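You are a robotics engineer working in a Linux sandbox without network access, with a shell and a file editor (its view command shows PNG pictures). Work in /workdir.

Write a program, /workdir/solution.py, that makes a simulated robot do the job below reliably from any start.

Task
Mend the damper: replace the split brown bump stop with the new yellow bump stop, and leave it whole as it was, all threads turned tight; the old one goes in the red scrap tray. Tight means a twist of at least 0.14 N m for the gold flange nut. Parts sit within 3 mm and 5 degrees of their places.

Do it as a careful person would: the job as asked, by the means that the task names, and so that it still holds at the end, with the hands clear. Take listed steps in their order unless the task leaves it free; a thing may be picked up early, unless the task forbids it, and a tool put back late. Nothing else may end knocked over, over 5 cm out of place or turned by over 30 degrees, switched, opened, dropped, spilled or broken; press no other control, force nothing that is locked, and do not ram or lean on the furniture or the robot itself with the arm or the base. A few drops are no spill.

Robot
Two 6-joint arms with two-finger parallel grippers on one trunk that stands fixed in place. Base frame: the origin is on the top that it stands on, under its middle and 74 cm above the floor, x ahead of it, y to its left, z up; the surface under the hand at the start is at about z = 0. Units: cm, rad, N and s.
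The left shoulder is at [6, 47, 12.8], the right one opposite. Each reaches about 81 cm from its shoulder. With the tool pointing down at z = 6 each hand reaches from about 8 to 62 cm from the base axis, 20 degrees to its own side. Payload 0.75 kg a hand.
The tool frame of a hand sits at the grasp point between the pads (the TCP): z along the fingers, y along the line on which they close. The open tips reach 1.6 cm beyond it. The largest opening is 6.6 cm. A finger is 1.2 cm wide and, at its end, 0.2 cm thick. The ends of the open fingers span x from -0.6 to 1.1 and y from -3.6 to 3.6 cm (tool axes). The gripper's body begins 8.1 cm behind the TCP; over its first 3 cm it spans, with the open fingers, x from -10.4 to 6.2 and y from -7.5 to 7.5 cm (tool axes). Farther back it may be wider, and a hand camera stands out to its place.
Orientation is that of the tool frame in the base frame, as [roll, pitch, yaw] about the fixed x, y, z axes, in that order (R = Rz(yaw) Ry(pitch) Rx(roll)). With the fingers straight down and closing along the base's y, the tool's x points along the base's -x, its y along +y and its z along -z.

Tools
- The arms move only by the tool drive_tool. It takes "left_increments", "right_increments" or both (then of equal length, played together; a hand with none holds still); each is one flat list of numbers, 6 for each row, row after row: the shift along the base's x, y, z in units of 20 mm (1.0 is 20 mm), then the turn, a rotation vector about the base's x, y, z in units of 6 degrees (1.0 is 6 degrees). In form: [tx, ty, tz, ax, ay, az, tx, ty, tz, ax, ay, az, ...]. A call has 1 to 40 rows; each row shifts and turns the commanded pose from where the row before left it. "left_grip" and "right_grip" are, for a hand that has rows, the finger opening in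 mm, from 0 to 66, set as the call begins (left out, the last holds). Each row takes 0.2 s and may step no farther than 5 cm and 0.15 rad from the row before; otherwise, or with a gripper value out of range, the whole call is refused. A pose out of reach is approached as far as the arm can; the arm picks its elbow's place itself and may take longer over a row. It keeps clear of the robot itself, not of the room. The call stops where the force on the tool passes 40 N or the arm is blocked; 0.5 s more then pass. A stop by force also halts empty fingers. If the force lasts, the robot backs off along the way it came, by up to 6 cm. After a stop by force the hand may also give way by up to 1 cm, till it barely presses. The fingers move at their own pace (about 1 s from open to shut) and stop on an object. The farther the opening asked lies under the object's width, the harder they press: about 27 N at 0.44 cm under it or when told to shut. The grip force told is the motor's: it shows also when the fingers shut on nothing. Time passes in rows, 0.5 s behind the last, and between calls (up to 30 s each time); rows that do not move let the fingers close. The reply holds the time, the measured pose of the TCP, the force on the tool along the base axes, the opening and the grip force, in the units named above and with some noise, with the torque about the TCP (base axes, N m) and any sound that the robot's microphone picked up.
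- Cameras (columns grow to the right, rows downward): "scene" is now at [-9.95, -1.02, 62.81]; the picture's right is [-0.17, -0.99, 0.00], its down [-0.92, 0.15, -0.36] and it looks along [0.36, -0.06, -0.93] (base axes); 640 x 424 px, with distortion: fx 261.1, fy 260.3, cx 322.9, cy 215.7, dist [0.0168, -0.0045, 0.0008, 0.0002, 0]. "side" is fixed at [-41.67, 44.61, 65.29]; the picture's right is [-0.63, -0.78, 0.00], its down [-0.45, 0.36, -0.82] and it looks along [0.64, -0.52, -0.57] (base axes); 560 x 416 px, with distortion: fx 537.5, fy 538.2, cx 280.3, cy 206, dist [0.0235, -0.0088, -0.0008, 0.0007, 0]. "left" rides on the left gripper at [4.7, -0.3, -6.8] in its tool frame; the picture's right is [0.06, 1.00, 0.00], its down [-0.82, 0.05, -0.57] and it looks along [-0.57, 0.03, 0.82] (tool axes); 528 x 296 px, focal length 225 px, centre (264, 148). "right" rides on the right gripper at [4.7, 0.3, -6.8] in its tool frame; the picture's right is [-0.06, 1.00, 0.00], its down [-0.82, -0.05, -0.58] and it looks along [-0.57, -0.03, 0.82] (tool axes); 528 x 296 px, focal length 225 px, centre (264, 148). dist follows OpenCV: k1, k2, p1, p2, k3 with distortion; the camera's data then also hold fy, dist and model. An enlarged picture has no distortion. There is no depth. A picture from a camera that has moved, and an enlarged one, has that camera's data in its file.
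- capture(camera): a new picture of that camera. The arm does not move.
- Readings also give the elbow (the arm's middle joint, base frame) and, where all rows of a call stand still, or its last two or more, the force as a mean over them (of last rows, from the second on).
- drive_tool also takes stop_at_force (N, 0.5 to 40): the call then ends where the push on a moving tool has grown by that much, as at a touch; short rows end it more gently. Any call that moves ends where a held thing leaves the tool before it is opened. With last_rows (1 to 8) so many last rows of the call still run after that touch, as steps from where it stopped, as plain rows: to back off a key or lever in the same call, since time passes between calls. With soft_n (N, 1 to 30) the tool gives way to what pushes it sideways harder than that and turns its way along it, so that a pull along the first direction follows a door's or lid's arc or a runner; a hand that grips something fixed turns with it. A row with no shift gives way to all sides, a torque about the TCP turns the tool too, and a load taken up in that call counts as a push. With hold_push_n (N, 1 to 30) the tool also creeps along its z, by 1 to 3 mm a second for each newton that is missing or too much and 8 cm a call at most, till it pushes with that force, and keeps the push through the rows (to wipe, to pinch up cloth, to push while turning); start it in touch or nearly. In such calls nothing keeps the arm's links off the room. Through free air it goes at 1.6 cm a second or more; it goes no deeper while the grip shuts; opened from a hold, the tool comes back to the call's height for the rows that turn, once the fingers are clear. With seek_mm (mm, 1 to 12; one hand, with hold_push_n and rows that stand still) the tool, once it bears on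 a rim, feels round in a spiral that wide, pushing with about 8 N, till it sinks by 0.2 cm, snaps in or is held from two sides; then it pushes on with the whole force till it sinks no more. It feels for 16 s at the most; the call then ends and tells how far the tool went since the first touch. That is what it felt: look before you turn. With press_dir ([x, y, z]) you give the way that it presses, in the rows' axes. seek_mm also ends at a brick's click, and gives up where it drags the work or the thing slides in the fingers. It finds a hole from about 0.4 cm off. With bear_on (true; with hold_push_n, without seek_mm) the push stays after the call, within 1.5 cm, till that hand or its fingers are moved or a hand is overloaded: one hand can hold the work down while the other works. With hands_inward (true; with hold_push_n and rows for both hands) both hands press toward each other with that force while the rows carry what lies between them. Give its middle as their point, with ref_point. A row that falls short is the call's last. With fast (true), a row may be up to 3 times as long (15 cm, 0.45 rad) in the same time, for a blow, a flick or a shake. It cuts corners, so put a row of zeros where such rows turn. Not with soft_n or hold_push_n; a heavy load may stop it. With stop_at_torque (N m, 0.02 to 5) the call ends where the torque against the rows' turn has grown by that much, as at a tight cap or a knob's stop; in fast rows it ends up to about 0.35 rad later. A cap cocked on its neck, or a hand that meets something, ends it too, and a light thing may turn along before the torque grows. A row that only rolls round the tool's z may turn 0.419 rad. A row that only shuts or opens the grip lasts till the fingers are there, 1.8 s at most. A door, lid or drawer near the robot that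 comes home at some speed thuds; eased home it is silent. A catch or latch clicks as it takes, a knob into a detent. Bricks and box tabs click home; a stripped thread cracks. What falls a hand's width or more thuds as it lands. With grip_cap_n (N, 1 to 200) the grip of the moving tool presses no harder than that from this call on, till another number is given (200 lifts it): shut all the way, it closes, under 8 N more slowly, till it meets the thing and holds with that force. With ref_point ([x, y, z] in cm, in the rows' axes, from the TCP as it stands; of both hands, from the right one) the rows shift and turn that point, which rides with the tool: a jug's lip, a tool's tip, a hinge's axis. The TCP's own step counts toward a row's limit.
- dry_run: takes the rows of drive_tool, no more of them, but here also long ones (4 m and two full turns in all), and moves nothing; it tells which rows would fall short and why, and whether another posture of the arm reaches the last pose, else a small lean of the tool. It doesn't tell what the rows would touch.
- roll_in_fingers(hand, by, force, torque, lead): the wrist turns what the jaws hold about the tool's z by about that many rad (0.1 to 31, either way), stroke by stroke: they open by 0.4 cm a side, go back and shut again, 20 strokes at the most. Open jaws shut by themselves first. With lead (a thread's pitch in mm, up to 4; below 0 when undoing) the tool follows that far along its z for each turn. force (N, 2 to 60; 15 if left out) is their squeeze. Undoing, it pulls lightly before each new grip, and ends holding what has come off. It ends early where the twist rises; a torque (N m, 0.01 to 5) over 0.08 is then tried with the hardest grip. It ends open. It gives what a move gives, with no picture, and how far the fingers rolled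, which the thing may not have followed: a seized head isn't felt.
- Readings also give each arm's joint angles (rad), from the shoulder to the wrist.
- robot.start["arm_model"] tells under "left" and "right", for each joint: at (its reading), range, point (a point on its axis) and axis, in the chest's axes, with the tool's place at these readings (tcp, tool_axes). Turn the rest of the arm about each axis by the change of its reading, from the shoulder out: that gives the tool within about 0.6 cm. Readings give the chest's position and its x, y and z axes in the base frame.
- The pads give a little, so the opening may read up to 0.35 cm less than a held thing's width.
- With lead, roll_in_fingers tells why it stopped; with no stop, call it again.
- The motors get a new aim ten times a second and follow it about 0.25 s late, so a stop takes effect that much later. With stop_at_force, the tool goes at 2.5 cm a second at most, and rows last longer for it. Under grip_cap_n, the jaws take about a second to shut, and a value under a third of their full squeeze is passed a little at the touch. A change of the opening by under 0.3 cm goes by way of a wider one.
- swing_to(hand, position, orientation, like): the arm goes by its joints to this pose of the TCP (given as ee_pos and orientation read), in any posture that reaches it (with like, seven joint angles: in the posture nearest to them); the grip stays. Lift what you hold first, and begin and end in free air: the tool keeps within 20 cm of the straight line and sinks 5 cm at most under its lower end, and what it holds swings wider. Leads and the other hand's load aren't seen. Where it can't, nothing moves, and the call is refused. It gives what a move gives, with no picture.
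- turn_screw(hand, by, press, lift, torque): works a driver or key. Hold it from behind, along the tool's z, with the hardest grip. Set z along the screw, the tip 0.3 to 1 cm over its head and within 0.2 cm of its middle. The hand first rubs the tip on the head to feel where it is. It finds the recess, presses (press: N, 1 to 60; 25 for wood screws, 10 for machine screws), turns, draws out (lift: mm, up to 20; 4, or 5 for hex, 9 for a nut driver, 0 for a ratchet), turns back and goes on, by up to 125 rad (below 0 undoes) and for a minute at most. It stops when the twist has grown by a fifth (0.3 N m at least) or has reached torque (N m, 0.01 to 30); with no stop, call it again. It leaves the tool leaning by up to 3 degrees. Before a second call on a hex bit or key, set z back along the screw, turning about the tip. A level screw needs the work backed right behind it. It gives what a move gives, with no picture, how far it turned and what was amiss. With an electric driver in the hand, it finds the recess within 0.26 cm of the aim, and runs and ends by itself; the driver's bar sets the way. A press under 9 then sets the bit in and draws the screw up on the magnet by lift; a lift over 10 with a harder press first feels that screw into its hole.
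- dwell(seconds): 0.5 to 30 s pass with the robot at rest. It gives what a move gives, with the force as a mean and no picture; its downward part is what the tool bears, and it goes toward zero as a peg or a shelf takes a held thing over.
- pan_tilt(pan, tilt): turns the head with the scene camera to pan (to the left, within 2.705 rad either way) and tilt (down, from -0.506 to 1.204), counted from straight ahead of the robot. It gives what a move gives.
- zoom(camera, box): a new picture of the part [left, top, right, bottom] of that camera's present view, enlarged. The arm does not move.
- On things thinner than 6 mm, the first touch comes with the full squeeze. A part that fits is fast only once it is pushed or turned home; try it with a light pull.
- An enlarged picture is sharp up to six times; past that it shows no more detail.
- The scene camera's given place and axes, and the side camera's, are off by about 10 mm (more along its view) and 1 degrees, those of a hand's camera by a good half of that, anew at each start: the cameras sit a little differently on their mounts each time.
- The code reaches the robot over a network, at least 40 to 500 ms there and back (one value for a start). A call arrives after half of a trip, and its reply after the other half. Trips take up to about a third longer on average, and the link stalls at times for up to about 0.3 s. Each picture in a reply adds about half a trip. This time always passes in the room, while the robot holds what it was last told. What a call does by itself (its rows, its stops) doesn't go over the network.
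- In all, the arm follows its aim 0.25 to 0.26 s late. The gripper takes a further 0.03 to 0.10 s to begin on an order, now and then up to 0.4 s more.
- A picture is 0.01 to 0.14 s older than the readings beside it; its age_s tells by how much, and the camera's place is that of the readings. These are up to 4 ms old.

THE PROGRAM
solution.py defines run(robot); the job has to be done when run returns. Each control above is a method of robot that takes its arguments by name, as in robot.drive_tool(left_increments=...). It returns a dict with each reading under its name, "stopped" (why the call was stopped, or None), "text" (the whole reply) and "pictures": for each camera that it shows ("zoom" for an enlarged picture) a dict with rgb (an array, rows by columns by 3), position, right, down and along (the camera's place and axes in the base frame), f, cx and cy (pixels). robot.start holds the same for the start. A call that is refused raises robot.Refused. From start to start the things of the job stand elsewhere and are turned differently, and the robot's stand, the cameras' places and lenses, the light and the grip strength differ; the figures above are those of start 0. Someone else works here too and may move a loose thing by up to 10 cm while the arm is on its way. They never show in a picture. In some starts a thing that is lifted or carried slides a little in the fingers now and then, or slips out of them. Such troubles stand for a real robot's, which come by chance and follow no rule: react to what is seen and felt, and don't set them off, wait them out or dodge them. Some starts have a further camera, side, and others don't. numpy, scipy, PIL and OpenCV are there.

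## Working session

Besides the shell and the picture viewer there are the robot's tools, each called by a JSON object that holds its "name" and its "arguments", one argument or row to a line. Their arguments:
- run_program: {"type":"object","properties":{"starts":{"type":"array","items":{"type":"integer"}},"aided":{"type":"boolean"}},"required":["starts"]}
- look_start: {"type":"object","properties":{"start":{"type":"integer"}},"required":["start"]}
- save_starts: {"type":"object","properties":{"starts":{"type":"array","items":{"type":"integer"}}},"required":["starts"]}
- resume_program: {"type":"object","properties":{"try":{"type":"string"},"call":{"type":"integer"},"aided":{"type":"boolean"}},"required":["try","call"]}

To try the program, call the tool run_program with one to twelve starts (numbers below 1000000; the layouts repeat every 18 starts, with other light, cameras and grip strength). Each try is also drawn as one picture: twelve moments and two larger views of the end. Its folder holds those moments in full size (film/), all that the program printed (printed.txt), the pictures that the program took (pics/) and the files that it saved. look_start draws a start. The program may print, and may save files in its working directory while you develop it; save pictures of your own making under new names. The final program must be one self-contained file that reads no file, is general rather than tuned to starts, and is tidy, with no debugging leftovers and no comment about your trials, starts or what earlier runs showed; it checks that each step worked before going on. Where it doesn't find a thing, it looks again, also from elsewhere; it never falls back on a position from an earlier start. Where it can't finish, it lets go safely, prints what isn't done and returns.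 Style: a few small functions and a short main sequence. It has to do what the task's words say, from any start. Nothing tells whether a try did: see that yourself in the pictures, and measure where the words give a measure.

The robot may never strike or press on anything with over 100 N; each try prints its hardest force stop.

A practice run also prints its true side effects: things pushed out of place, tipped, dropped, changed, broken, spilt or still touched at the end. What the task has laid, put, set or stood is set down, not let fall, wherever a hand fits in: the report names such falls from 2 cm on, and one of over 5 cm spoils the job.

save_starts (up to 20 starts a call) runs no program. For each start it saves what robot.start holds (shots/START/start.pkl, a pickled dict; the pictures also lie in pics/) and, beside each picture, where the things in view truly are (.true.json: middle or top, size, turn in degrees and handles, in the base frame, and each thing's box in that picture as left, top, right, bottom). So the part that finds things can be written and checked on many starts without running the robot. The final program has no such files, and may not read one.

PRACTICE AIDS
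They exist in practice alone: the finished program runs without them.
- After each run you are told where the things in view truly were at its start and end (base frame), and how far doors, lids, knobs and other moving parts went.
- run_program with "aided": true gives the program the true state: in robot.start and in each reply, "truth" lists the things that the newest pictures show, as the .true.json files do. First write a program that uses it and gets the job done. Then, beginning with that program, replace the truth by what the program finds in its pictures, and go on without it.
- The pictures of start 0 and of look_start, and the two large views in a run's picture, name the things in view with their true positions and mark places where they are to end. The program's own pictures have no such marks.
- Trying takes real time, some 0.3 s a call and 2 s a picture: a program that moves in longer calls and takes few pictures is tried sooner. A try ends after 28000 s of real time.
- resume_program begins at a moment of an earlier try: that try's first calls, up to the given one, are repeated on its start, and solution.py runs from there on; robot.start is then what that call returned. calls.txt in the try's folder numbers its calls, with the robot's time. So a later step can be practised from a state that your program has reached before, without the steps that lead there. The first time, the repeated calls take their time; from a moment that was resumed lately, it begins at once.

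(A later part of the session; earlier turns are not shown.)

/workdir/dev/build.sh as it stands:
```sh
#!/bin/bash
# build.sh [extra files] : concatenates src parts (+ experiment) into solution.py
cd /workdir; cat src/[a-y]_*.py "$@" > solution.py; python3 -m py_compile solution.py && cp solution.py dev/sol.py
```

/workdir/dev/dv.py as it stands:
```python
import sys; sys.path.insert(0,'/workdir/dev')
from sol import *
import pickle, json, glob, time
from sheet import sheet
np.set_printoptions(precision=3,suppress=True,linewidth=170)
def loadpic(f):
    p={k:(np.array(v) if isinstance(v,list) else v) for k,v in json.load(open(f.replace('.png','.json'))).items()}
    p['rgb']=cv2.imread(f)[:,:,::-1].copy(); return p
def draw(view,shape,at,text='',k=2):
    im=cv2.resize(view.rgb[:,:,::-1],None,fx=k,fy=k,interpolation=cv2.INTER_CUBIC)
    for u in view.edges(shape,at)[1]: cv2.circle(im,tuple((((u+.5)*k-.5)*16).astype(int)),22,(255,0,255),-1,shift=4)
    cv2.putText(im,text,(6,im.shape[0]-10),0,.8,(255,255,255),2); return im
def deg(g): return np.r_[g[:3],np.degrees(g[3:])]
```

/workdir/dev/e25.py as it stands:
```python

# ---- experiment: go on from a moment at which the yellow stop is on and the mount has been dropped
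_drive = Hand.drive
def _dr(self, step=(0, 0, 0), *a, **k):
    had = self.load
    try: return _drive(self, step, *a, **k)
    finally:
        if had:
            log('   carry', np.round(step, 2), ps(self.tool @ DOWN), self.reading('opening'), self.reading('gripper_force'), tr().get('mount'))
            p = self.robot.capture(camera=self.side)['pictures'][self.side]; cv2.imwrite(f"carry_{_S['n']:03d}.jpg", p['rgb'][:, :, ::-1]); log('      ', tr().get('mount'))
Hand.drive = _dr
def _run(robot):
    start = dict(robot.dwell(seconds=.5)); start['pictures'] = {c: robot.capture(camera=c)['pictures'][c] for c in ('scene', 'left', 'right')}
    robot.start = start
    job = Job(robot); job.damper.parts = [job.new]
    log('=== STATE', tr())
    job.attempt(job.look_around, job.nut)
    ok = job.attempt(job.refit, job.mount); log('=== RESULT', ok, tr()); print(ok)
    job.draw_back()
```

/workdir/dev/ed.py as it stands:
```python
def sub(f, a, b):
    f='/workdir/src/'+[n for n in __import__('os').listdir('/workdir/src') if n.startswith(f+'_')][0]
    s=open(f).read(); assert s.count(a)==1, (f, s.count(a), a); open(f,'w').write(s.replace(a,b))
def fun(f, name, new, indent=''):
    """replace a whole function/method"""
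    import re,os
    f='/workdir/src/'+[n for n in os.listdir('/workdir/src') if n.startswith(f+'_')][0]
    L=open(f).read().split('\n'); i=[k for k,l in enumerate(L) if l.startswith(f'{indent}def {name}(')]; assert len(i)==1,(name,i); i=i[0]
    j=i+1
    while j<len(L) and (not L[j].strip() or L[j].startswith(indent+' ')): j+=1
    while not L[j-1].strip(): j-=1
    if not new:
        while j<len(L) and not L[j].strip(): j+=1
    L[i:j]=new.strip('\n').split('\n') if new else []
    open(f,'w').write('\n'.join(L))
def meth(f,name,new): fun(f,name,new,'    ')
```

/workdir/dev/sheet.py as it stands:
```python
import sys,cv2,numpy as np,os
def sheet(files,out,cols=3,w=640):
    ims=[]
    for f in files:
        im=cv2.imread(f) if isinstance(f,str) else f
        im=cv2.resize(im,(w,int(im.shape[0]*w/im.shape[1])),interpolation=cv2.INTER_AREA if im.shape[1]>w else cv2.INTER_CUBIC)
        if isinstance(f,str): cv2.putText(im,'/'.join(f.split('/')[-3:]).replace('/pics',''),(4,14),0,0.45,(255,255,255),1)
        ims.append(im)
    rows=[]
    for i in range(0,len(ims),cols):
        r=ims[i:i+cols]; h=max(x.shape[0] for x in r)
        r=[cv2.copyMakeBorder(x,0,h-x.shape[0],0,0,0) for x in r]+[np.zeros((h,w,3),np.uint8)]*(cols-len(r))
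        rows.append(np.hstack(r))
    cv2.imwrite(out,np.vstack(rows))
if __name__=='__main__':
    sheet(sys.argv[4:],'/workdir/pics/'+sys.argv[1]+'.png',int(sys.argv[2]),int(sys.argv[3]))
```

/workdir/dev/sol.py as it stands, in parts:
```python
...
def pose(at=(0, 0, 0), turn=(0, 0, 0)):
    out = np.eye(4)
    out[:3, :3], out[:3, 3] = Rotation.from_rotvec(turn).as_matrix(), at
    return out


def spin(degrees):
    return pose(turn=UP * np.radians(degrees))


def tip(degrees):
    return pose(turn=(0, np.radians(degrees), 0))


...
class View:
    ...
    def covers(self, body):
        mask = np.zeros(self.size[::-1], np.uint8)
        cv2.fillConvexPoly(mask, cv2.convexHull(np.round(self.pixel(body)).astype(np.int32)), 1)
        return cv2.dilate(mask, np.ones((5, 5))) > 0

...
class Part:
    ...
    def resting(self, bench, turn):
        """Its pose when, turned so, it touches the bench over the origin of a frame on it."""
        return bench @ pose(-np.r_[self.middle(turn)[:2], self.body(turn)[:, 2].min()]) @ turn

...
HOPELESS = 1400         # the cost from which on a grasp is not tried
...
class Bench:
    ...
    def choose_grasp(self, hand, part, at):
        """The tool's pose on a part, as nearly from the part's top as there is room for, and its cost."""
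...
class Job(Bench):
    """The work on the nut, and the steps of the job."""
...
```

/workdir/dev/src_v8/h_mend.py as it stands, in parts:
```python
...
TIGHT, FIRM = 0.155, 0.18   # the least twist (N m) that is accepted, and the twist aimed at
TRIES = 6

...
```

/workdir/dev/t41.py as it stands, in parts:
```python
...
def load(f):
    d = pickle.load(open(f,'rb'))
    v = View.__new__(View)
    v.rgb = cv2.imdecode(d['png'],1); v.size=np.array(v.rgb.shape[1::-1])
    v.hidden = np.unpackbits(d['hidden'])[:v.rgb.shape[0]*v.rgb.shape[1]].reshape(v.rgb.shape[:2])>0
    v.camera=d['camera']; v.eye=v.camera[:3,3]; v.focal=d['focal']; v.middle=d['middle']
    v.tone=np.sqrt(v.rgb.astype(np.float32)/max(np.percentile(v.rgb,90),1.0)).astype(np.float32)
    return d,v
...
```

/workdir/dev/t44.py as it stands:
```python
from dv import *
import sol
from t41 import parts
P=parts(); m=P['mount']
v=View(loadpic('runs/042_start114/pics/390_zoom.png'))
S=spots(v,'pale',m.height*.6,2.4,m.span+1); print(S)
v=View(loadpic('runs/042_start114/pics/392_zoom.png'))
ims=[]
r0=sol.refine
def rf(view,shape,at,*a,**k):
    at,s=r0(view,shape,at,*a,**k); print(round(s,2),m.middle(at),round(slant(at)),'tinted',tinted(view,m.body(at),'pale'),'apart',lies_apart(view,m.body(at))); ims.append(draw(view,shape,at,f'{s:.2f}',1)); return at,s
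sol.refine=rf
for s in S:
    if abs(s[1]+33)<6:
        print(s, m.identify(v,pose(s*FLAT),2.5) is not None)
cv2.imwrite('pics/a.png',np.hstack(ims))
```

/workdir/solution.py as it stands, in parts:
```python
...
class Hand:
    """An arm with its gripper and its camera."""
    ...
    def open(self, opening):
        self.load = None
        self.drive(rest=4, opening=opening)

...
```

```bash
cd /workdir && python3 - <<'EOF'
import sys
sys.path.insert(0,'dev')
from ed import sub
sub('e','''    """Whether mostly blue bench or red tray shows right around a body, as it does not on the leaflet."""
    inside = view.covers(body)
    around = (cv2.dilate(inside.astype(np.uint8), np.ones((13, 13))) > 0) & ~inside & ~view.hidden
''','''    """Whether what is lit right around a body is mostly blue bench or red tray, as it is not on the leaflet."""
    inside, lit = view.covers(body), view.tone.max(axis=2) > 0.65
    around = (cv2.dilate(inside.astype(np.uint8), np.ones((13, 13))) > 0) & ~inside & ~view.hidden & lit
''')
EOF
dev/build.sh; PYTHONPATH=$PYTHONPATH:dev python3 dev/t44.py
for r in 042 045; do echo; echo $r; awk '{printf "%s:%s%.1f ", $1,substr($4,1,1),$2-p; p=$2}' runs/${r}_start120/calls.txt | fold -w 220; done; grep "press\|STOP" runs/045_start120/trace.txt | cut -c1-150
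```

```text
[array([21.5 , -9.75,  1.44]), array([21.25, -5.25,  1.44]), array([ 37.75, -16.25,   1.44]), array([  7.5 , -30.  ,   1.44]), array([43.5 , 18.25,  1.44])]
0.54 [  8.45 -31.28   1.75] 1 tinted True apart True
0.34 [ 10.19 -31.48  -0.55] 96 tinted True apart False
0.92 [  8.41 -31.19   0.27] 179 tinted True apart True
[  7.5  -30.     1.44] True

042
1:d1.7 2:d3.7 3:z0.3 4:d2.3 5:d1.5 6:z0.3 7:z0.8 8:z0.6 9:d3.0 10:d1.2 11:z0.4 12:d2.0 13:z0.4 14:d3.4 15:z0.3 16:z0.6 17:z0.6 18:z0.6 19:d2.6 20:d2.7 21:d1.1 22:z0.3 23:d1.6 24:d1.2 25:z0.4 26:z0.7 27:d2.4 28:d1.2 29:d1
.4 30:d1.7 31:d1.2 32:d1.1 33:d1.1 34:z0.3 35:d1.6 36:d1.1 37:d1.1 38:d1.0 39:d1.1 40:z0.5 41:d2.6 42:d3.4 43:d2.2 44:d1.1 45:d3.8 46:d1.3 47:d1.1 48:z0.4 49:d2.6 50:d3.7 51:d2.5 52:d1.2 53:d3.6 54:d1.1 55:d1.1 56:d1.0 5
7:z0.4 58:d2.6 59:d3.7 60:d2.1 61:d1.1 62:d3.7 63:d1.3 64:d1.1 65:z0.4 66:d2.6 67:d3.7 68:d2.5 69:d1.2 70:d3.7 71:d1.1 72:d1.0 73:z0.5 74:d2.5 75:d3.7 76:d2.1 77:d1.1 78:d3.7 79:d1.2 80:d1.0 81:d1.1 82:z0.4 83:d2.6 84:d3
.7 85:d2.5 86:d1.1 87:d3.6 88:d1.1 89:d1.1 90:z0.4 91:d2.6 92:d3.7 93:d2.9 94:d2.2 95:d1.0 96:d3.8 97:d1.3 98:d1.1 99:z0.4 100:d2.6 101:d3.7 102:d2.9 103:d1.9 104:z0.3 105:d4.4 106:d2.5 107:d1.7 108:z0.4 109:d2.0 110:z0.
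4 111:d3.1 112:d2.9 113:d2.8 114:d3.4 115:d1.6 116:z0.4 117:d2.8 118:d2.0 119:d3.3 120:z0.4 121:z1.0 122:z1.0 123:d2.4 124:z0.4 125:d2.0 126:z0.3 127:d1.6 128:d1.2 129:d1.0 130:d1.1 131:d2.3 132:d3.1 133:z0.4 134:d1.6 13
5:d3.6 136:d1.7 137:z0.5 138:d2.1 139:z0.4 140:d3.2 141:d2.8 142:d3.0 143:d2.8 144:d2.5 145:d1.5 146:z0.4 147:d2.3 148:d2.5 149:d2.1 150:d4.1 151:d1.1 152:z0.3 153:d1.7 154:z0.4 155:d3.2 156:z0.4 157:d2.0 158:z0.4 159:d1
.6 160:d1.0 161:d1.4 162:d2.3 163:d5.7 164:d3.6 165:d1.7 166:z0.5 167:d1.3 168:d1.0 169:z0.4 170:d2.1 171:d1.2 172:z0.4 173:d3.4 174:d2.9 175:d2.9 176:d2.2 177:d1.7 178:z0.3 179:d2.0 180:d2.4 181:z0.3 182:d2.6 183:d3.7 1
84:d1.3 185:z0.4 186:d1.7 187:z0.4 188:d1.6 189:z0.3 190:d1.7 191:z0.4 192:d1.7 193:d2.3 194:d2.5 195:d2.7 196:z0.4 197:z0.9 198:d2.1 199:d1.1 200:z0.3 201:z0.8 202:d2.8 203:z0.3 204:d2.8 205:z0.3 206:d2.8 207:z0.4 208:d
2.8 209:z0.4 210:d2.7 211:z0.4 212:d2.8 213:z0.4 214:d3.7 215:d3.0 216:d1.2 217:d1.3 218:d2.0 219:z0.4 220:z0.8 221:d2.7 222:d4.0 223:d1.4 224:z0.5 225:d1.7 226:z0.4 227:d1.6 228:z0.3 229:d1.6 230:z0.4 231:d1.6 232:d2.4 
233:d2.4 234:d3.5 235:z0.5 236:z0.6 237:d2.0 238:d1.0 239:z0.4 240:z0.7 241:d1.4 242:d1.0 243:d1.1 244:z0.4 245:z0.7 246:d1.4 247:d1.1 248:z0.5 249:z0.7 250:d1.3 251:d1.2 252:z0.3 253:z0.7 254:d2.8 255:z0.5 256:d2.9 257:
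z0.4 258:d2.8 259:z0.5 260:d2.9 261:d1.8 262:d1.2 263:d1.3 264:d1.8 265:z0.4 266:z0.8 267:d2.8 268:d3.6 269:d1.5 270:z0.4 271:d1.6 272:z0.3 273:d1.7 274:z0.3 275:d1.6 276:z0.4 277:d1.6 278:d1.1 279:d2.3 280:d2.4 281:d3.4
 282:z0.3 283:z0.6 284:d3.4 285:d1.6 286:d1.0 287:d1.1 288:z0.3 289:z0.7 290:d1.4 291:d1.1 292:z0.3 293:z0.7 294:d2.1 295:z0.4 296:d2.9 297:z0.4 298:d2.8 299:z0.4 300:d4.3 301:d2.5 302:d2.1 303:d1.0 304:d3.6 305:d1.3 306
:z0.4 307:d2.8 308:d12.9 309:d2.0 310:d1.1 311:d3.7 312:d1.3 313:d1.0 314:d1.1 315:d1.1 316:d1.1 317:d1.1 318:d1.1 319:z0.4 320:d2.6 321:d12.3 322:d2.0 323:d1.1 324:d3.7 325:d1.3 326:d1.3 327:z0.3 328:d2.8 329:d12.2 330:
d2.1 331:d1.2 332:d3.7 333:d1.3 334:d1.1 335:d1.0 336:d1.1 337:d1.1 338:z0.4 339:d2.6 340:d12.6 341:d2.1 342:d1.3 343:d3.7 344:d1.3 345:d1.2 346:z0.4 347:d2.7 348:d11.3 349:d2.1 350:d1.2 351:d3.7 352:d1.3 353:d1.1 354:d1
.0 355:d1.1 356:d1.1 357:z0.3 358:d2.6 359:d10.4 360:d2.0 361:d1.1 362:d3.7 363:d1.2 364:z0.4 365:d2.6 366:d2.4 367:d1.9 368:d1.8 369:d1.9 370:d1.9 371:d1.9 372:d1.8 373:d1.9 374:d1.8 375:d2.1 376:d1.5 377:d2.2 378:d1.3 
379:d2.2 380:z0.4 381:z0.8 382:d2.5 383:d1.1 384:d1.8 385:d1.1 386:d2.9 
045
1:d1.7 2:d3.7 3:z0.3 4:d2.3 5:d1.5 6:z0.3 7:z0.7 8:z0.6 9:d3.0 10:d1.2 11:z0.4 12:d1.8 13:z0.3 14:d3.5 15:z0.3 16:z0.6 17:z0.6 18:z0.5 19:d2.8 20:d2.6 21:d1.1 22:z0.3 23:d1.6 24:d1.1 25:z0.4 26:z0.8 27:d2.4 28:d1.1 29:d1
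.5 30:d1.6 31:d1.0 32:z0.4 33:d1.8 34:d1.1 35:d1.1 36:d1.2 37:d1.1 38:d1.1 39:z0.4 40:d2.8 41:d3.5 42:d2.1 43:d1.1 44:d3.7 45:d1.0 46:d1.3 47:z0.4 48:d2.6 49:d3.8 50:d2.1 51:d1.1 52:d3.8 53:d1.0 54:d1.2 55:z0.4 56:d2.6 5
7:d3.7 58:d2.1 59:d1.1 60:d3.7 61:d1.0 62:d1.1 63:z0.4 64:d2.6 65:d3.7 66:d2.9 67:d1.1 68:d3.6 69:d1.1 70:d1.2 71:d1.0 72:z0.5 73:d2.7 74:d3.8 75:d2.2 76:d1.0 77:d3.8 78:d1.1 79:d1.2 80:d1.0 81:d1.0 82:z0.4 83:d2.6 84:d3
.7 85:d2.1 86:d1.1 87:d3.7 88:d1.3 89:d1.0 90:z0.3 91:d2.7 92:d3.6 93:d2.9 94:d2.1 95:d1.1 96:d3.7 97:d1.3 98:d1.1 99:z0.3 100:d2.7 101:d3.7 102:d2.8 103:d1.9 104:z0.4 105:d4.3 106:d2.5 107:d1.7 108:d1.1 109:z0.3 110:d2.
0 111:z0.4 112:d3.2 113:d2.9 114:d2.9 115:d2.9 116:d1.5 117:z0.4 118:d2.9 119:d1.9 120:d3.3 121:z0.4 122:z1.2 123:z1.1 124:d2.8 125:z0.3 126:d2.1 127:z0.3 128:d2.0 129:d2.2 130:d3.1 131:z0.3 132:d1.9 133:d3.7 134:d1.8 13
5:z0.3 136:d2.3 137:z0.4 138:d3.2 139:d2.9 140:d3.0 141:d2.8 142:d2.5 143:d1.7 144:z0.4 145:d2.4 146:d2.5 147:d2.2 148:d4.0 149:d1.1 150:z0.4 151:d2.0 152:z0.3 153:d3.2 154:z0.5 155:d1.9 156:z0.3 157:d1.7 158:d1.1 159:d1
.1 160:d2.3 161:d5.6 162:d3.7 163:d1.7 164:z0.3 165:d1.5 166:z0.3 167:d2.4 168:z0.4 169:d3.5 170:d2.9 171:d2.9 172:d2.1 173:d1.6 174:z0.4 175:d2.0 176:d2.4 177:z0.4 178:d2.6 179:d3.7 180:d1.5 181:z0.3 182:d2.1 183:z0.4 1
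84:d1.7 185:d1.0 186:z0.4 187:d1.7 188:z0.4 189:d1.7 190:d2.2 191:d2.5 192:d2.6 193:z0.4 194:z1.0 195:d2.0 196:d1.0 197:d1.1 198:d1.1 199:d1.1 200:d1.0 201:d1.1 202:z0.4 203:z1.0 204:d2.8 205:z0.3 206:d2.8 207:z0.4 208:d
2.8 209:z0.5 210:d2.9 211:z0.3 212:d2.9 213:z0.3 214:d2.9 215:z0.4 216:d2.5 217:d2.9 218:d1.1 219:d1.3 220:d1.9 221:z0.4 222:z0.8 223:d3.0 224:d3.9 225:d1.5 226:z0.4 227:d1.8 228:z0.4 229:d1.6 230:z0.4 231:d1.7 232:z0.4 
233:d1.6 234:d2.1 235:d2.5 236:d3.8 237:z0.3 238:z0.7 239:d1.9 240:d1.1 241:d1.1 242:d1.1 243:d1.0 244:d1.1 245:d1.1 246:z0.4 247:z0.7 248:d2.8 249:z0.4 250:d2.8 251:z0.4 252:d2.9 253:z0.4 254:d4.1 255:d1.9 256:d1.2 257:
d1.3 258:d1.8 259:z0.4 260:z0.8 261:d3.0 262:d3.4 263:d1.5 264:z0.4 265:d1.5 266:z0.4 267:d1.6 268:z0.4 269:d1.6 270:z0.4 271:d1.7 272:d2.3 273:d2.5 274:d3.5 275:z0.4 276:z0.6 277:d3.5 278:d1.5 279:d1.0 280:z0.4 281:z0.7
 282:d1.6 283:d1.1 284:z0.3 285:z0.7 286:d2.9 287:z0.3 288:d2.9 289:z0.4 290:d4.3 291:d2.5 292:d2.1 293:d1.1 294:d3.6 295:d1.4 296:d1.1 297:d1.1 298:d1.1 299:d1.0 300:d1.2 301:d1.0 302:z0.4 303:d2.9 304:d14.5 305:d2.1 30
6:d1.1 307:d3.8 308:d1.5 309:d1.1 310:d1.2 311:d1.0 312:d1.2 313:d1.1 314:d1.1 315:z0.3 316:d1.7 317:d1.1 318:z0.4 319:d2.7 320:d11.5 321:d2.1 322:d1.0 323:d3.7 324:d1.5 325:d1.0 326:z0.4 327:d2.7 328:d10.7 329:d2.1 330:
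d1.1 331:d3.8 332:d1.2 333:d1.1 334:z0.4 335:d2.8 336:d11.9 337:d2.0 338:d1.1 339:d3.7 340:d1.3 341:d1.1 342:z0.4 343:d2.7 344:d11.1 345:d2.1 346:d1.1 347:d3.7 348:d1.2 349:d1.1 350:z0.4 351:d2.6 352:d11.9 353:d2.1 354:d
1.1 355:d3.7 356:d1.3 357:d1.0 358:z0.4 359:d2.6 360:d2.3 361:d1.8 362:d1.9 363:d1.9 364:d1.8 365:d2.0 366:d2.0 367:d1.8 368:d1.9 369:d2.1 370:d1.6 371:d2.3 372:d1.3 373:d2.3 374:z0.4 375:z0.8 376:d2.7 377:d1.0 378:d1.9 
379:d1.1 380:d2.8 [93 158s]    press  0.01 z 13.66 [-0.8  0.5 -6. ]
[102 177s]    press  1.82 z 15.65 [ 0.1  0.2 -1.6]
[112 195s]    press  1.85 z 3.65 [0.4 0.2 2.2] [ -0.82 -15.88   1.64   0.55   0.33 -88.52]
[113 198s]    press  1.36 z 2.29 [-0.5 -0.9 14.2] [ -0.78 -15.86   0.28   0.82   0.33 -88.52]
[114 201s]    press  -0.01 z 2.3 [1.1 0.5 6.9] [ -0.78 -15.86   0.29   0.82   0.33 -88.52]
[138 243s]    press  1.65 z 4.16 [0.4 0.2 0. ] [  3.73 -26.18   2.21  -0.12  -0.33   1.39]
[139 246s]    press  1.48 z 2.68 [0.3 0.4 0.4] [  3.73 -26.23   0.73  -0.18  -0.33   1.39]
[140 249s]    press  0.18 z 2.5 [1.3 0.8 4.5] [  3.78 -26.21   0.55  -0.24  -0.34   1.11]
[141 252s]    press  0.0 z 2.5 [-0.1  1.6  5.9] [  3.78 -26.21   0.55  -0.24  -0.34   1.22]
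[169 303s]    press  2.43 z 5.6 [ 0.3 -0.8  1.7] [ 2.17 23.92  1.24  0.51  0.03 42.15]
[170 306s]    press  0.62 z 4.98 [ 0.7 -0.6  4. ] [ 2.31 23.78  0.63  0.09 -0.23 41.81]
[171 308s]    press  0.0 z 4.98 [ 0.1 -0.5  4.6] [ 2.3  23.79  0.63  0.09 -0.23 41.92]
[204 356s]    press     1.79 z 15.02 [-0.1 -0.4  1.5] [-0.    0.09 10.32  0.69 -0.36 29.4 ]
[206 359s]    press     2.44 z 12.58 [-0.5  0.6  1.1] [-0.02 -0.04  7.86  0.18  0.03 29.24]
[208 362s]    press     2.56 z 10.02 [0.3 1.  1.1] [-0.03 -0.07  5.29  0.18  0.05 29.22]
[210 366s]    press     2.37 z 7.65 [0.  1.1 1.6] [-0.01 -0.07  2.87 -0.11 -0.09 29.41]
[212 369s]    press     0.89 z 6.76 [-1.1 -1.4  4.3] [ 0.   -0.03  1.94  0.07 -0.3  29.22]
[214 372s]    press     0.0 z 6.76 [-2.1 -2.6  7.9] [-0.03 -0.02  1.94 -0.12  0.16 29.43]
[248 422s]    press     1.48 z 13.14 [-0.2  0.7 -0.6] [ 0.02  0.05 10.52  1.15 -0.68  0.07]
[250 425s]    press     2.32 z 10.82 [-0.3 -0.6  0. ] [-0.03 -0.03  8.21  0.36  0.02 -0.16]
[252 428s]    press     0.02 z 10.8 [ 0.  -2.   5.4] [-0.01  0.03  8.17  0.4   0.12 -0.04]
[286 479s]    press     0.89 z 13.57 [-1.4 -1.4 14.8] [   0.     -0.05   11.34    0.84    0.61 -126.81]
[288 482s]    press     0.01 z 13.56 [-2.1 -2.7  7.9] [   0.01   -0.05   11.33    0.44    0.25 -126.88]
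[291 490s]    press  0.0 z 13.42 [ 0.9  1.4 -3.5] [  0.15  -0.02  11.18  -0.17  -0.14 -97.97]
[360 665s] STOP stopped in row 6 (right hand): the torque grew by the amount asked; the commanded pose is now the measured one [27.02, 23.3, 26.84] [2
```

```bash
cd /workdir && sed -i 's/^TRIES = 6/TRIES = 10/' src/h_mend.py && grep -n "TRIES" src/h_mend.py && python3 - <<'EOF'
s=open('dev/e25.py').read()
a=s.index('_drive = Hand.drive'); b=s.index('def _run')
open('dev/e27.py','w').write(s[:a]+s[b:])
EOF
dev/build.sh dev/trace.py dev/e27.py
```

```text
6:TRIES = 10
206:        for tried in range(TRIES):
```

{"name": "resume_program", "arguments": {
  "try": "042_start114",
  "call": 342
}}

```text
start 114: the program ran to its end; ended at 697 s after 73 calls; force stops 0; side effects: none; picture: runs/046_start114/film.png
truly, at the start (base frame, cm): yellow bump stop middle [26.8, -18.0, 2.8], turned -48.0 degrees; top mount middle [23.0, -10.0, 9.2], turned -90.0 degrees; gold flange nut middle [23.0, -10.0, 10.9], turned -90.0 degrees; split brown bump stop middle [23.0, -10.0, 4.6], turned -90.0 degrees; scrap top [24.5, 14.0, 0.4], turned -90.0 degrees; red scrap tray middle [24.5, 14.0, 1.8], turned -90.0 degrees; leaflet middle [49.1, -1.8, 13.3], turned -100.0 degrees
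truly, at the end (base frame, cm): yellow bump stop middle [23.0, -10.0, 4.6], turned 13.0 degrees; top mount middle [23.0, -10.0, 9.2], turned 90.0 degrees; gold flange nut middle [8.8, -16.2, 0.6], turned 150.0 degrees; split brown bump stop middle [24.0, 13.4, 3.2], turned -62.0 degrees; scrap top [24.6, 13.9, 0.4], turned -90.0 degrees; red scrap tray middle [24.6, 13.9, 1.8], turned -90.0 degrees; leaflet middle [49.1, -1.8, 13.3], turned -100.0 degrees; carton of spacers middle [55.5, 42.0, 2.1], turned -83.0 degrees
True
```

```bash
cd /workdir; grep -v "   fit" runs/046_start114/trace.txt | cut -c1-170 | head -50
```

```text
[4 592s] === STATE {}
[4 592s] > look_around nut
[8 598s] > find_damper 
[21 614s]    find_tray  [24.62 13.62  0.  ] h0 s0
[23 614s]    find nut [  9.55 -16.2    0.01] h-1 s2 {}
[23 614s] > refit mount
[23 614s] > fetch right mount
[26 614s]    find mount [ 42.95 -32.89   0.01] h45 s1 {}
[26 614s]    choose_grasp right mount  [  42.79  -33.      2.59   12.69    4.17 -134.75] 34
[26 614s]    choose_grasp left mount  [ 42.95 -32.89   0.01  -0.55  -0.72  44.72] 2800
[26 614s] > approach right mount
[27 624s]    choose_grasp right mount  [  42.79  -33.      2.59   12.69    4.17 -134.75] 34
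[31 630s]    survey right mount   [ 42.31 -33.    -0.08] h45 s2 {}
[31 630s]    choose_grasp right mount  [  42.11  -33.09    2.5    13.49    3.32 -134.13] 25
[39 641s]    close_on mount  4.74 33.1 [   0.24    0.05   -2.5    15.7    -0.03 -179.28]
[39 641s] > put_on right mount
[43 649s]    check_load  True [   0.36   -0.04   -2.56   17.15   -0.34 -179.18]
[47 653s]    check_load  True [  0.3   -0.01  -2.56 -16.97   0.12 179.19]
[53 659s]    check_load  True [  0.32  -0.05  -2.53 -16.83   0.24 179.21]
[55 663s]    press     0.61 z 13.79 [1.3 2.  7.1] [ -0.08  -0.13  11.6   -0.79  -1.05 179.84]
[57 666s]    press     0.0 z 13.79 [-0.9 -2.9  6.9] [  -0.04   -0.15   11.54    0.6     0.91 -179.97]
[58 666s]    check_load  True [   0.31    0.     -2.54   16.76   -0.09 -179.18]
[59 675s] STOP stopped in row 20 (right hand): it sank and bears again, or is held from two sides; the commanded pose is now  [26.97, 23.19, 26.8] [23.18, -9.8, 10.45]
[59 675s]    press    3.34 z 10.45 [ 1.1  1.  -0.5] [  -0.07    0.16    8.18    0.62    1.44 -179.74]
[68 686s]    inspect right mount 8.0 180.0
[68 686s] > straighten mount
[68 686s] === RESULT True {}
[68 686s] > draw_back 
```

View /workdir/runs/046_start114/film.png

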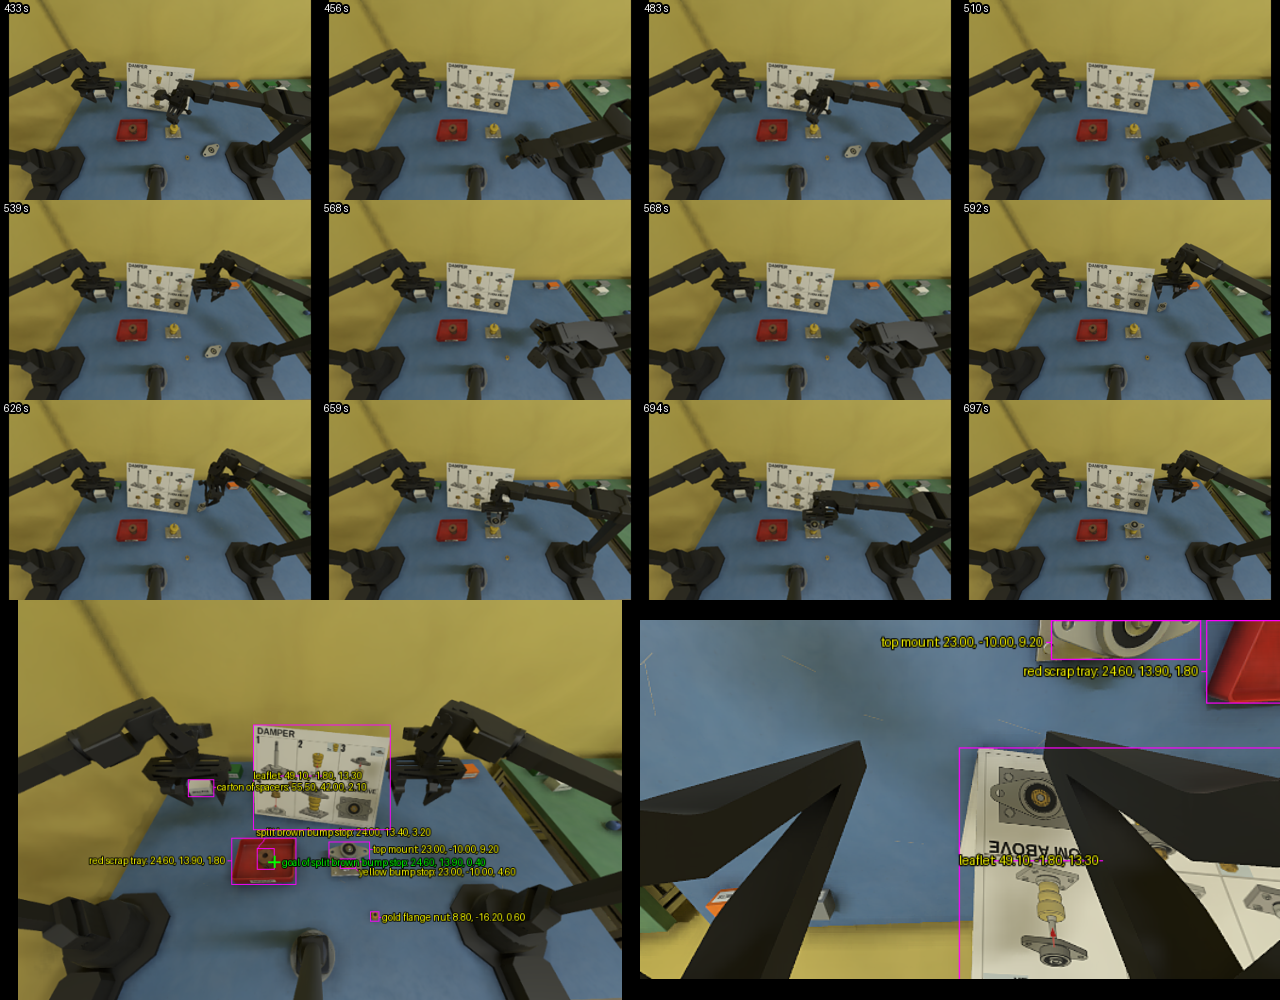

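```bash
cd /workdir; dev/build.sh; ls dev/t3*.py dev/t2[5-9].py 2>/dev/null; ls shots | head -3; cat > dev/t45.py <<'EOF'
from dv import *
class R: pass
r=R(); r.start=pickle.load(open(sorted(glob.glob('shots/*/start.pkl'))[0],'rb'))
j=Job(r); j.damper.parts=[j.new]; j.tray=pose((24.5,14,0)); j.backdrop=np.zeros((0,3))
for h in (j.left,j.right): j.damper.frames[h]=pose((23,-10,0))
m=j.mount
def cost(p,x,y,yaw,tilt):
    at=p.resting(pose((x,y,0)),spin(yaw)@tip(tilt)); return min(j.choose_grasp(h,p,at)[1] for h in (j.right,))
print('case',[round(cost(m,7.8,-33.2,a,180)) for a in (41,)])
for name,p,tilt in (('mount down',m,180),('mount up',m,0),('nut up',j.nut,0),('nut side',j.nut,104)):
    print(name,'(share of headings in reach)')
    for x in (20,14,8,2,-4):
        print(x,[ '%3d'%(100*np.mean([cost(p,x,y,a,tilt)<HOPELESS for a in ((0,45,90,135) if tilt!=104 else (0,90,180,270))])) for y in (-24,-28,-32,-36,-40)])
EOF
time PYTHONPATH=$PYTHONPATH:dev python3 dev/t45.py
```

```text
dev/t25.py
dev/t26.py
dev/t27.py
dev/t28.py
dev/t29.py
dev/t3.py
dev/t30.py
dev/t31.py
dev/t32.py
0
1
10
case [283]
mount down (share of headings in reach)
20 ['100', '100', '100', '100', '100']
14 ['100', '100', '100', '100', ' 75']
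8 ['100', '100', '100', ' 75', ' 50']
2 ['100', '100', '100', '100', ' 50']
-4 ['100', '100', '100', '100', ' 75']
mount up (share of headings in reach)
20 ['100', '100', '100', '100', '100']
14 ['100', '100', '100', '100', '100']
8 ['100', '100', '100', '100', '100']
2 ['100', '100', '100', '100', '100']
-4 ['100', '100', '100', '100', '100']
nut up (share of headings in reach)
20 ['100', '100', '100', '100', '100']
14 ['100', '100', '100', '100', '100']
8 ['100', '100', '100', '100', '100']
2 ['100', '100', '100', '100', '100']
-4 ['100', '100', '100', '100', '100']
nut side (share of headings in reach)
20 ['100', '100', '100', '100', '100']
14 ['100', '100', '100', '100', '100']
8 ['100', '100', '100', '100', '100']
2 ['100', '100', '100', '100', '100']
-4 ['100', '100', '100', '100', '100']
real	0m47.374s
user	0m46.697s
sys	0m0.082s
```

```bash
cd /workdir && dev/build.sh; grep -ciE "trace|truth|pickle|imwrite" solution.py; awk 'length>120' solution.py; rm -rf dev/src_v9; cp -r src dev/src_v9; cp solution.py dev/plain_v9.py
```

```text
0
```

{"name": "run_program", "arguments": {
  "starts": [124,125,126,127,128,129,130,131,132,133,134,135]
}}

```text
start 124: the program ran to its end; ended at 741 s after 408 calls; force stops 0; side effects: none; picture: runs/047_start124/film.png
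truly, at the start (base frame, cm): yellow bump stop middle [9.0, -21.0, 2.8], turned -157.0 degrees; top mount middle [23.0, -5.0, 9.2], turned -90.0 degrees; gold flange nut middle [23.0, -5.0, 10.9], turned -90.0 degrees; split brown bump stop middle [23.0, -5.0, 4.6], turned -90.0 degrees; scrap top [24.5, 19.0, 0.4], turned -90.0 degrees; red scrap tray middle [24.5, 19.0, 1.8], turned -90.0 degrees; leaflet middle [53.3, -14.6, 13.3], turned -103.0 degrees
truly, at the end (base frame, cm): yellow bump stop middle [23.0, -5.0, 4.6], turned -162.0 degrees; top mount middle [23.0, -5.0, 9.2], turned -89.0 degrees; gold flange nut middle [23.0, -5.0, 10.9], turned 130.0 degrees; split brown bump stop middle [23.9, 18.3, 3.2], turned -86.0 degrees; scrap top [24.6, 19.0, 0.4], turned -90.0 degrees; red scrap tray middle [24.6, 19.0, 1.8], turned -90.0 degrees; leaflet middle [53.3, -14.6, 13.3], turned -103.0 degrees; carton of spacers middle [55.5, 47.0, 2.1], turned -83.0 degrees

start 125: the program ran to its end; ended at 731 s after 542 calls; force stops 0; side effects: none; picture: runs/047_start125/film.png
truly, at the start (base frame, cm): yellow bump stop middle [21.6, -18.7, 2.8], turned 91.0 degrees; top mount middle [18.0, -10.0, 9.2], turned -90.0 degrees; gold flange nut middle [18.0, -10.0, 10.9], turned -90.0 degrees; split brown bump stop middle [18.0, -10.0, 4.6], turned -90.0 degrees; scrap top [19.5, 14.0, 0.4], turned -90.0 degrees; red scrap tray middle [19.5, 14.0, 1.8], turned -90.0 degrees; leaflet middle [45.4, -19.3, 13.3], turned -105.0 degrees
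truly, at the end (base frame, cm): yellow bump stop middle [18.0, -10.0, 4.6], turned 155.0 degrees; top mount middle [18.0, -10.0, 9.2], turned -91.0 degrees; gold flange nut middle [18.0, -10.0, 10.9], turned 147.0 degrees; split brown bump stop middle [19.1, 13.7, 3.2], turned -34.0 degrees; scrap top [19.6, 13.9, 0.4], turned -90.0 degrees; leaflet middle [45.4, -19.3, 13.3], turned -105.0 degrees; red scrap tray middle [19.6, 13.9, 1.8], turned -90.0 degrees; carton of spacers middle [50.5, 42.0, 2.1], turned -83.0 degrees; carton of bushes middle [59.5, 33.0, 1.8], turned -92.0 degrees
screw_on: the nut has not caught the thread

start 126: the program ran to its end; ended at 584 s after 403 calls; force stops 0; side effects: none; picture: runs/047_start126/film.png
truly, at the start (base frame, cm): yellow bump stop middle [25.5, -19.5, 2.8], turned -28.0 degrees; top mount middle [18.0, 0.0, 9.2], turned -90.0 degrees; gold flange nut middle [18.0, 0.0, 10.9], turned -90.0 degrees; split brown bump stop middle [18.0, 0.0, 4.6], turned -90.0 degrees; scrap top [19.5, 24.0, 0.4], turned -90.0 degrees; leaflet middle [45.5, -11.2, 13.3], turned -74.0 degrees; red scrap tray middle [19.5, 24.0, 1.8], turned -90.0 degrees
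truly, at the end (base frame, cm): yellow bump stop middle [18.0, 0.0, 4.6], turned -32.0 degrees; top mount middle [18.0, 0.0, 9.2], turned -91.0 degrees; gold flange nut middle [18.0, 0.0, 10.9], turned 17.0 degrees; split brown bump stop middle [17.9, 23.0, 3.2], turned -108.0 degrees; scrap top [19.5, 24.0, 0.4], turned -90.0 degrees; red scrap tray middle [19.5, 24.0, 1.8], turned -90.0 degrees; leaflet middle [45.5, -11.2, 13.3], turned -74.0 degrees; carton of spacers middle [50.5, 52.0, 2.1], turned -83.0 degrees; carton of bushes middle [59.5, 43.0, 1.8], turned -92.0 degrees; carton of split pins middle [59.0, -42.0, 1.5], turned -94.0 degrees

start 127: the program ran to its end; ended at 663 s after 432 calls; force stops 0; side effects: none; picture: runs/047_start127/film.png
truly, at the start (base frame, cm): yellow bump stop middle [16.5, -20.5, 2.8], turned -179.0 degrees; top mount middle [18.0, -10.0, 9.2], turned -90.0 degrees; gold flange nut middle [18.0, -10.0, 10.9], turned -90.0 degrees; split brown bump stop middle [18.0, -10.0, 4.6], turned -90.0 degrees; scrap top [19.5, 14.0, 0.4], turned -90.0 degrees; leaflet middle [38.6, -1.2, 13.3], turned -89.0 degrees; red scrap tray middle [19.5, 14.0, 1.8], turned -90.0 degrees; carton of split pins middle [59.0, -52.0, 1.5], turned -94.0 degrees
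truly, at the end (base frame, cm): yellow bump stop middle [18.0, -10.0, 4.6], turned -176.0 degrees; top mount middle [18.0, -10.1, 9.2], turned -91.0 degrees; gold flange nut middle [18.0, -10.0, 10.9], turned 131.0 degrees; split brown bump stop middle [19.3, 13.7, 3.2], turned -44.0 degrees; scrap top [19.6, 13.9, 0.4], turned -90.0 degrees; red scrap tray middle [19.6, 13.9, 1.8], turned -90.0 degrees; leaflet middle [38.6, -1.2, 13.3], turned -89.0 degrees; carton of spacers middle [50.5, 42.0, 2.1], turned -83.0 degrees; carton of bushes middle [59.5, 33.0, 1.8], turned -92.0 degrees

start 128: the program ran to its end; ended at 562 s after 383 calls; force stops 0; side effects: none; picture: runs/047_start128/film.png
truly, at the start (base frame, cm): yellow bump stop middle [27.3, -6.1, 2.8], turned 126.0 degrees; top mount middle [18.0, -10.0, 9.2], turned -90.0 degrees; gold flange nut middle [18.0, -10.0, 10.9], turned -90.0 degrees; split brown bump stop middle [18.0, -10.0, 4.6], turned -90.0 degrees; scrap top [19.5, 14.0, 0.4], turned -90.0 degrees; leaflet middle [50.0, -8.7, 13.3], turned -88.0 degrees; red scrap tray middle [19.5, 14.0, 1.8], turned -90.0 degrees; carton of bushes middle [59.5, 33.0, 1.8], turned -92.0 degrees; carton of spacers middle [50.5, 42.0, 2.1], turned -83.0 degrees
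truly, at the end (base frame, cm): yellow bump stop middle [18.0, -10.0, 4.6], turned 108.0 degrees; top mount middle [18.0, -10.0, 9.2], turned -89.0 degrees; gold flange nut middle [18.0, -10.0, 10.9], turned 76.0 degrees; split brown bump stop middle [19.2, 12.9, 3.2], turned -33.0 degrees; scrap top [19.5, 13.9, 0.4], turned -90.0 degrees; red scrap tray middle [19.5, 13.9, 1.8], turned -90.0 degrees; leaflet middle [50.0, -8.7, 13.3], turned -88.0 degrees; carton of spacers middle [50.5, 42.0, 2.1], turned -83.0 degrees; carton of bushes middle [59.5, 33.0, 1.8], turned -92.0 degrees

start 129: the program ran to its end; ended at 640 s after 451 calls; force stops 0; side effects: none; picture: runs/047_start129/film.png
truly, at the start (base frame, cm): yellow bump stop middle [3.7, -24.2, 2.8], turned -179.0 degrees; top mount middle [23.0, -5.0, 9.2], turned -90.0 degrees; gold flange nut middle [23.0, -5.0, 10.9], turned -90.0 degrees; split brown bump stop middle [23.0, -5.0, 4.6], turned -90.0 degrees; scrap top [24.5, 19.0, 0.4], turned -90.0 degrees; red scrap tray middle [24.5, 19.0, 1.8], turned -90.0 degrees; leaflet middle [55.7, -0.2, 13.3], turned -83.0 degrees
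truly, at the end (base frame, cm): yellow bump stop middle [23.0, -5.0, 4.6], turned -179.0 degrees; top mount middle [23.0, -5.0, 9.2], turned -91.0 degrees; gold flange nut middle [23.0, -5.0, 10.9], turned 125.0 degrees; split brown bump stop middle [23.6, 18.5, 3.2], turned -42.0 degrees; scrap top [24.5, 18.9, 0.4], turned -90.0 degrees; red scrap tray middle [24.5, 18.9, 1.8], turned -90.0 degrees; leaflet middle [55.7, -0.2, 13.3], turned -83.0 degrees; carton of spacers middle [55.5, 47.0, 2.1], turned -83.0 degrees

start 130: the program ran to its end; ended at 669 s after 392 calls; force stops 0; side effects: none; picture: runs/047_start130/film.png
truly, at the start (base frame, cm): yellow bump stop middle [0.1, -13.2, 2.8], turned -63.0 degrees; top mount middle [18.0, -10.0, 9.2], turned -90.0 degrees; gold flange nut middle [18.0, -10.0, 10.9], turned -90.0 degrees; split brown bump stop middle [18.0, -10.0, 4.6], turned -90.0 degrees; scrap top [19.5, 14.0, 0.4], turned -90.0 degrees; red scrap tray middle [19.5, 14.0, 1.8], turned -90.0 degrees; leaflet middle [52.2, -6.9, 13.3], turned -91.0 degrees
truly, at the end (base frame, cm): yellow bump stop middle [18.0, -10.0, 4.6], turned -19.0 degrees; top mount middle [18.0, -10.0, 9.2], turned -91.0 degrees; gold flange nut middle [18.0, -10.0, 10.9], turned 14.0 degrees; split brown bump stop middle [19.1, 13.2, 3.2], turned -46.0 degrees; scrap top [19.6, 13.9, 0.4], turned -90.0 degrees; red scrap tray middle [19.6, 13.9, 1.8], turned -90.0 degrees; leaflet middle [52.2, -6.9, 13.3], turned -91.0 degrees; carton of spacers middle [50.5, 42.0, 2.1], turned -83.0 degrees; carton of bushes middle [59.5, 33.0, 1.8], turned -92.0 degrees

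start 131: the program ran to its end; ended at 606 s after 435 calls; force stops 0; side effects: none; picture: runs/047_start131/film.png
truly, at the start (base frame, cm): yellow bump stop middle [23.3, 4.6, 2.8], turned -135.0 degrees; top mount middle [23.0, -5.0, 9.2], turned -90.0 degrees; gold flange nut middle [23.0, -5.0, 10.9], turned -90.0 degrees; split brown bump stop middle [23.0, -5.0, 4.6], turned -90.0 degrees; scrap top [24.5, 19.0, 0.4], turned -90.0 degrees; red scrap tray middle [24.5, 19.0, 1.8], turned -90.0 degrees; leaflet middle [54.3, 5.7, 13.3], turned -73.0 degrees; carton of spacers middle [55.5, 47.0, 2.1], turned -83.0 degrees
truly, at the end (base frame, cm): yellow bump stop middle [23.0, -5.0, 4.6], turned 133.0 degrees; top mount middle [23.0, -5.0, 9.2], turned -90.0 degrees; gold flange nut middle [23.0, -5.0, 10.9], turned 132.0 degrees; split brown bump stop middle [23.6, 18.3, 3.2], turned -47.0 degrees; scrap top [24.5, 19.0, 0.4], turned -90.0 degrees; red scrap tray middle [24.5, 19.0, 1.8], turned -90.0 degrees; leaflet middle [54.3, 5.7, 13.3], turned -73.0 degrees; carton of spacers middle [55.5, 47.0, 2.1], turned -83.0 degrees
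refit: the mount is not where it should be

start 132: the program ran to its end; ended at 737 s after 403 calls; force stops 0; side effects: none; picture: runs/047_start132/film.png
truly, at the start (base frame, cm): yellow bump stop middle [26.8, -18.0, 2.8], turned -48.0 degrees; top mount middle [23.0, -10.0, 9.2], turned -90.0 degrees; gold flange nut middle [23.0, -10.0, 10.9], turned -90.0 degrees; split brown bump stop middle [23.0, -10.0, 4.6], turned -90.0 degrees; scrap top [24.5, 14.0, 0.4], turned -90.0 degrees; red scrap tray middle [24.5, 14.0, 1.8], turned -90.0 degrees; leaflet middle [49.1, -1.8, 13.3], turned -100.0 degrees
truly, at the end (base frame, cm): yellow bump stop middle [23.0, -10.0, 4.6], turned 11.0 degrees; top mount middle [23.0, -10.0, 9.2], turned -91.0 degrees; gold flange nut middle [23.0, -10.0, 10.9], turned 68.0 degrees; split brown bump stop middle [23.9, 13.5, 3.2], turned -62.0 degrees; scrap top [24.6, 13.9, 0.4], turned -90.0 degrees; red scrap tray middle [24.6, 13.9, 1.8], turned -90.0 degrees; leaflet middle [49.1, -1.8, 13.3], turned -100.0 degrees; carton of spacers middle [55.5, 42.0, 2.1], turned -83.0 degrees

start 133: the program ran to its end; ended at 789 s after 500 calls; force stops 0; side effects: none; picture: runs/047_start133/film.png
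truly, at the start (base frame, cm): yellow bump stop middle [8.3, -9.6, 2.8], turned 75.0 degrees; top mount middle [18.0, -5.0, 9.2], turned -90.0 degrees; gold flange nut middle [18.0, -5.0, 10.9], turned -90.0 degrees; split brown bump stop middle [18.0, -5.0, 4.6], turned -90.0 degrees; scrap top [19.5, 19.0, 0.4], turned -90.0 degrees; leaflet middle [46.2, 7.4, 13.3], turned -90.0 degrees; red scrap tray middle [19.5, 19.0, 1.8], turned -90.0 degrees; carton of bushes middle [59.5, 38.0, 1.8], turned -92.0 degrees
truly, at the end (base frame, cm): yellow bump stop middle [18.0, -5.0, 4.6], turned -18.0 degrees; top mount middle [18.0, -5.0, 9.2], turned -90.0 degrees; gold flange nut middle [18.0, -5.0, 10.9], turned -43.0 degrees; split brown bump stop middle [19.3, 18.7, 3.2], turned -88.0 degrees; scrap top [19.6, 18.9, 0.4], turned -90.0 degrees; red scrap tray middle [19.6, 18.9, 1.8], turned -90.0 degrees; leaflet middle [46.2, 7.4, 13.3], turned -90.0 degrees; carton of spacers middle [50.5, 47.0, 2.1], turned -83.0 degrees; carton of bushes middle [59.5, 38.0, 1.8], turned -92.0 degrees
lay_aside: the nut is not where it should be
refit: the yellow stop is not where it should be

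start 134: the program ran to its end; ended at 636 s after 438 calls; force stops 0; side effects: none; picture: runs/047_start134/film.png
truly, at the start (base frame, cm): yellow bump stop middle [26.0, -14.5, 2.8], turned 147.0 degrees; top mount middle [23.0, -5.0, 9.2], turned -90.0 degrees; gold flange nut middle [23.0, -5.0, 10.9], turned -90.0 degrees; split brown bump stop middle [23.0, -5.0, 4.6], turned -90.0 degrees; scrap top [24.5, 19.0, 0.4], turned -90.0 degrees; leaflet middle [44.7, -2.7, 13.3], turned -93.0 degrees; red scrap tray middle [24.5, 19.0, 1.8], turned -90.0 degrees
truly, at the end (base frame, cm): yellow bump stop middle [23.0, -5.0, 4.6], turned -132.0 degrees; top mount middle [23.0, -5.1, 9.2], turned -91.0 degrees; gold flange nut middle [23.0, -5.0, 10.9], turned 63.0 degrees; split brown bump stop middle [24.2, 18.4, 3.2], turned -97.0 degrees; scrap top [24.6, 18.9, 0.4], turned -90.0 degrees; red scrap tray middle [24.6, 18.9, 1.8], turned -90.0 degrees; leaflet middle [44.7, -2.7, 13.3], turned -93.0 degrees; carton of spacers middle [55.5, 47.0, 2.1], turned -83.0 degrees

start 135: the program ran to its end; ended at 665 s after 405 calls; force stops 0; side effects: none; picture: runs/047_start135/film.png
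truly, at the start (base frame, cm): yellow bump stop middle [23.4, -17.3, 2.8], turned 62.0 degrees; top mount middle [18.0, -10.0, 9.2], turned -90.0 degrees; gold flange nut middle [18.0, -10.0, 10.9], turned -90.0 degrees; split brown bump stop middle [18.0, -10.0, 4.6], turned -90.0 degrees; scrap top [19.5, 14.0, 0.4], turned -90.0 degrees; leaflet middle [47.0, -5.9, 13.3], turned -98.0 degrees; red scrap tray middle [19.5, 14.0, 1.8], turned -90.0 degrees; carton of split pins middle [59.0, -52.0, 1.5], turned -94.0 degrees
truly, at the end (base frame, cm): yellow bump stop middle [18.0, -10.0, 4.6], turned 73.0 degrees; top mount middle [18.0, -10.0, 9.2], turned -91.0 degrees; gold flange nut middle [18.0, -10.0, 10.9], turned -107.0 degrees; split brown bump stop middle [19.1, 13.7, 3.2], turned -47.0 degrees; scrap top [19.6, 13.9, 0.4], turned -90.0 degrees; red scrap tray middle [19.6, 13.9, 1.8], turned -90.0 degrees; leaflet middle [47.0, -5.9, 13.3], turned -98.0 degrees; carton of spacers middle [50.5, 42.0, 2.1], turned -83.0 degrees; carton of bushes middle [59.5, 33.0, 1.8], turned -92.0 degrees
```

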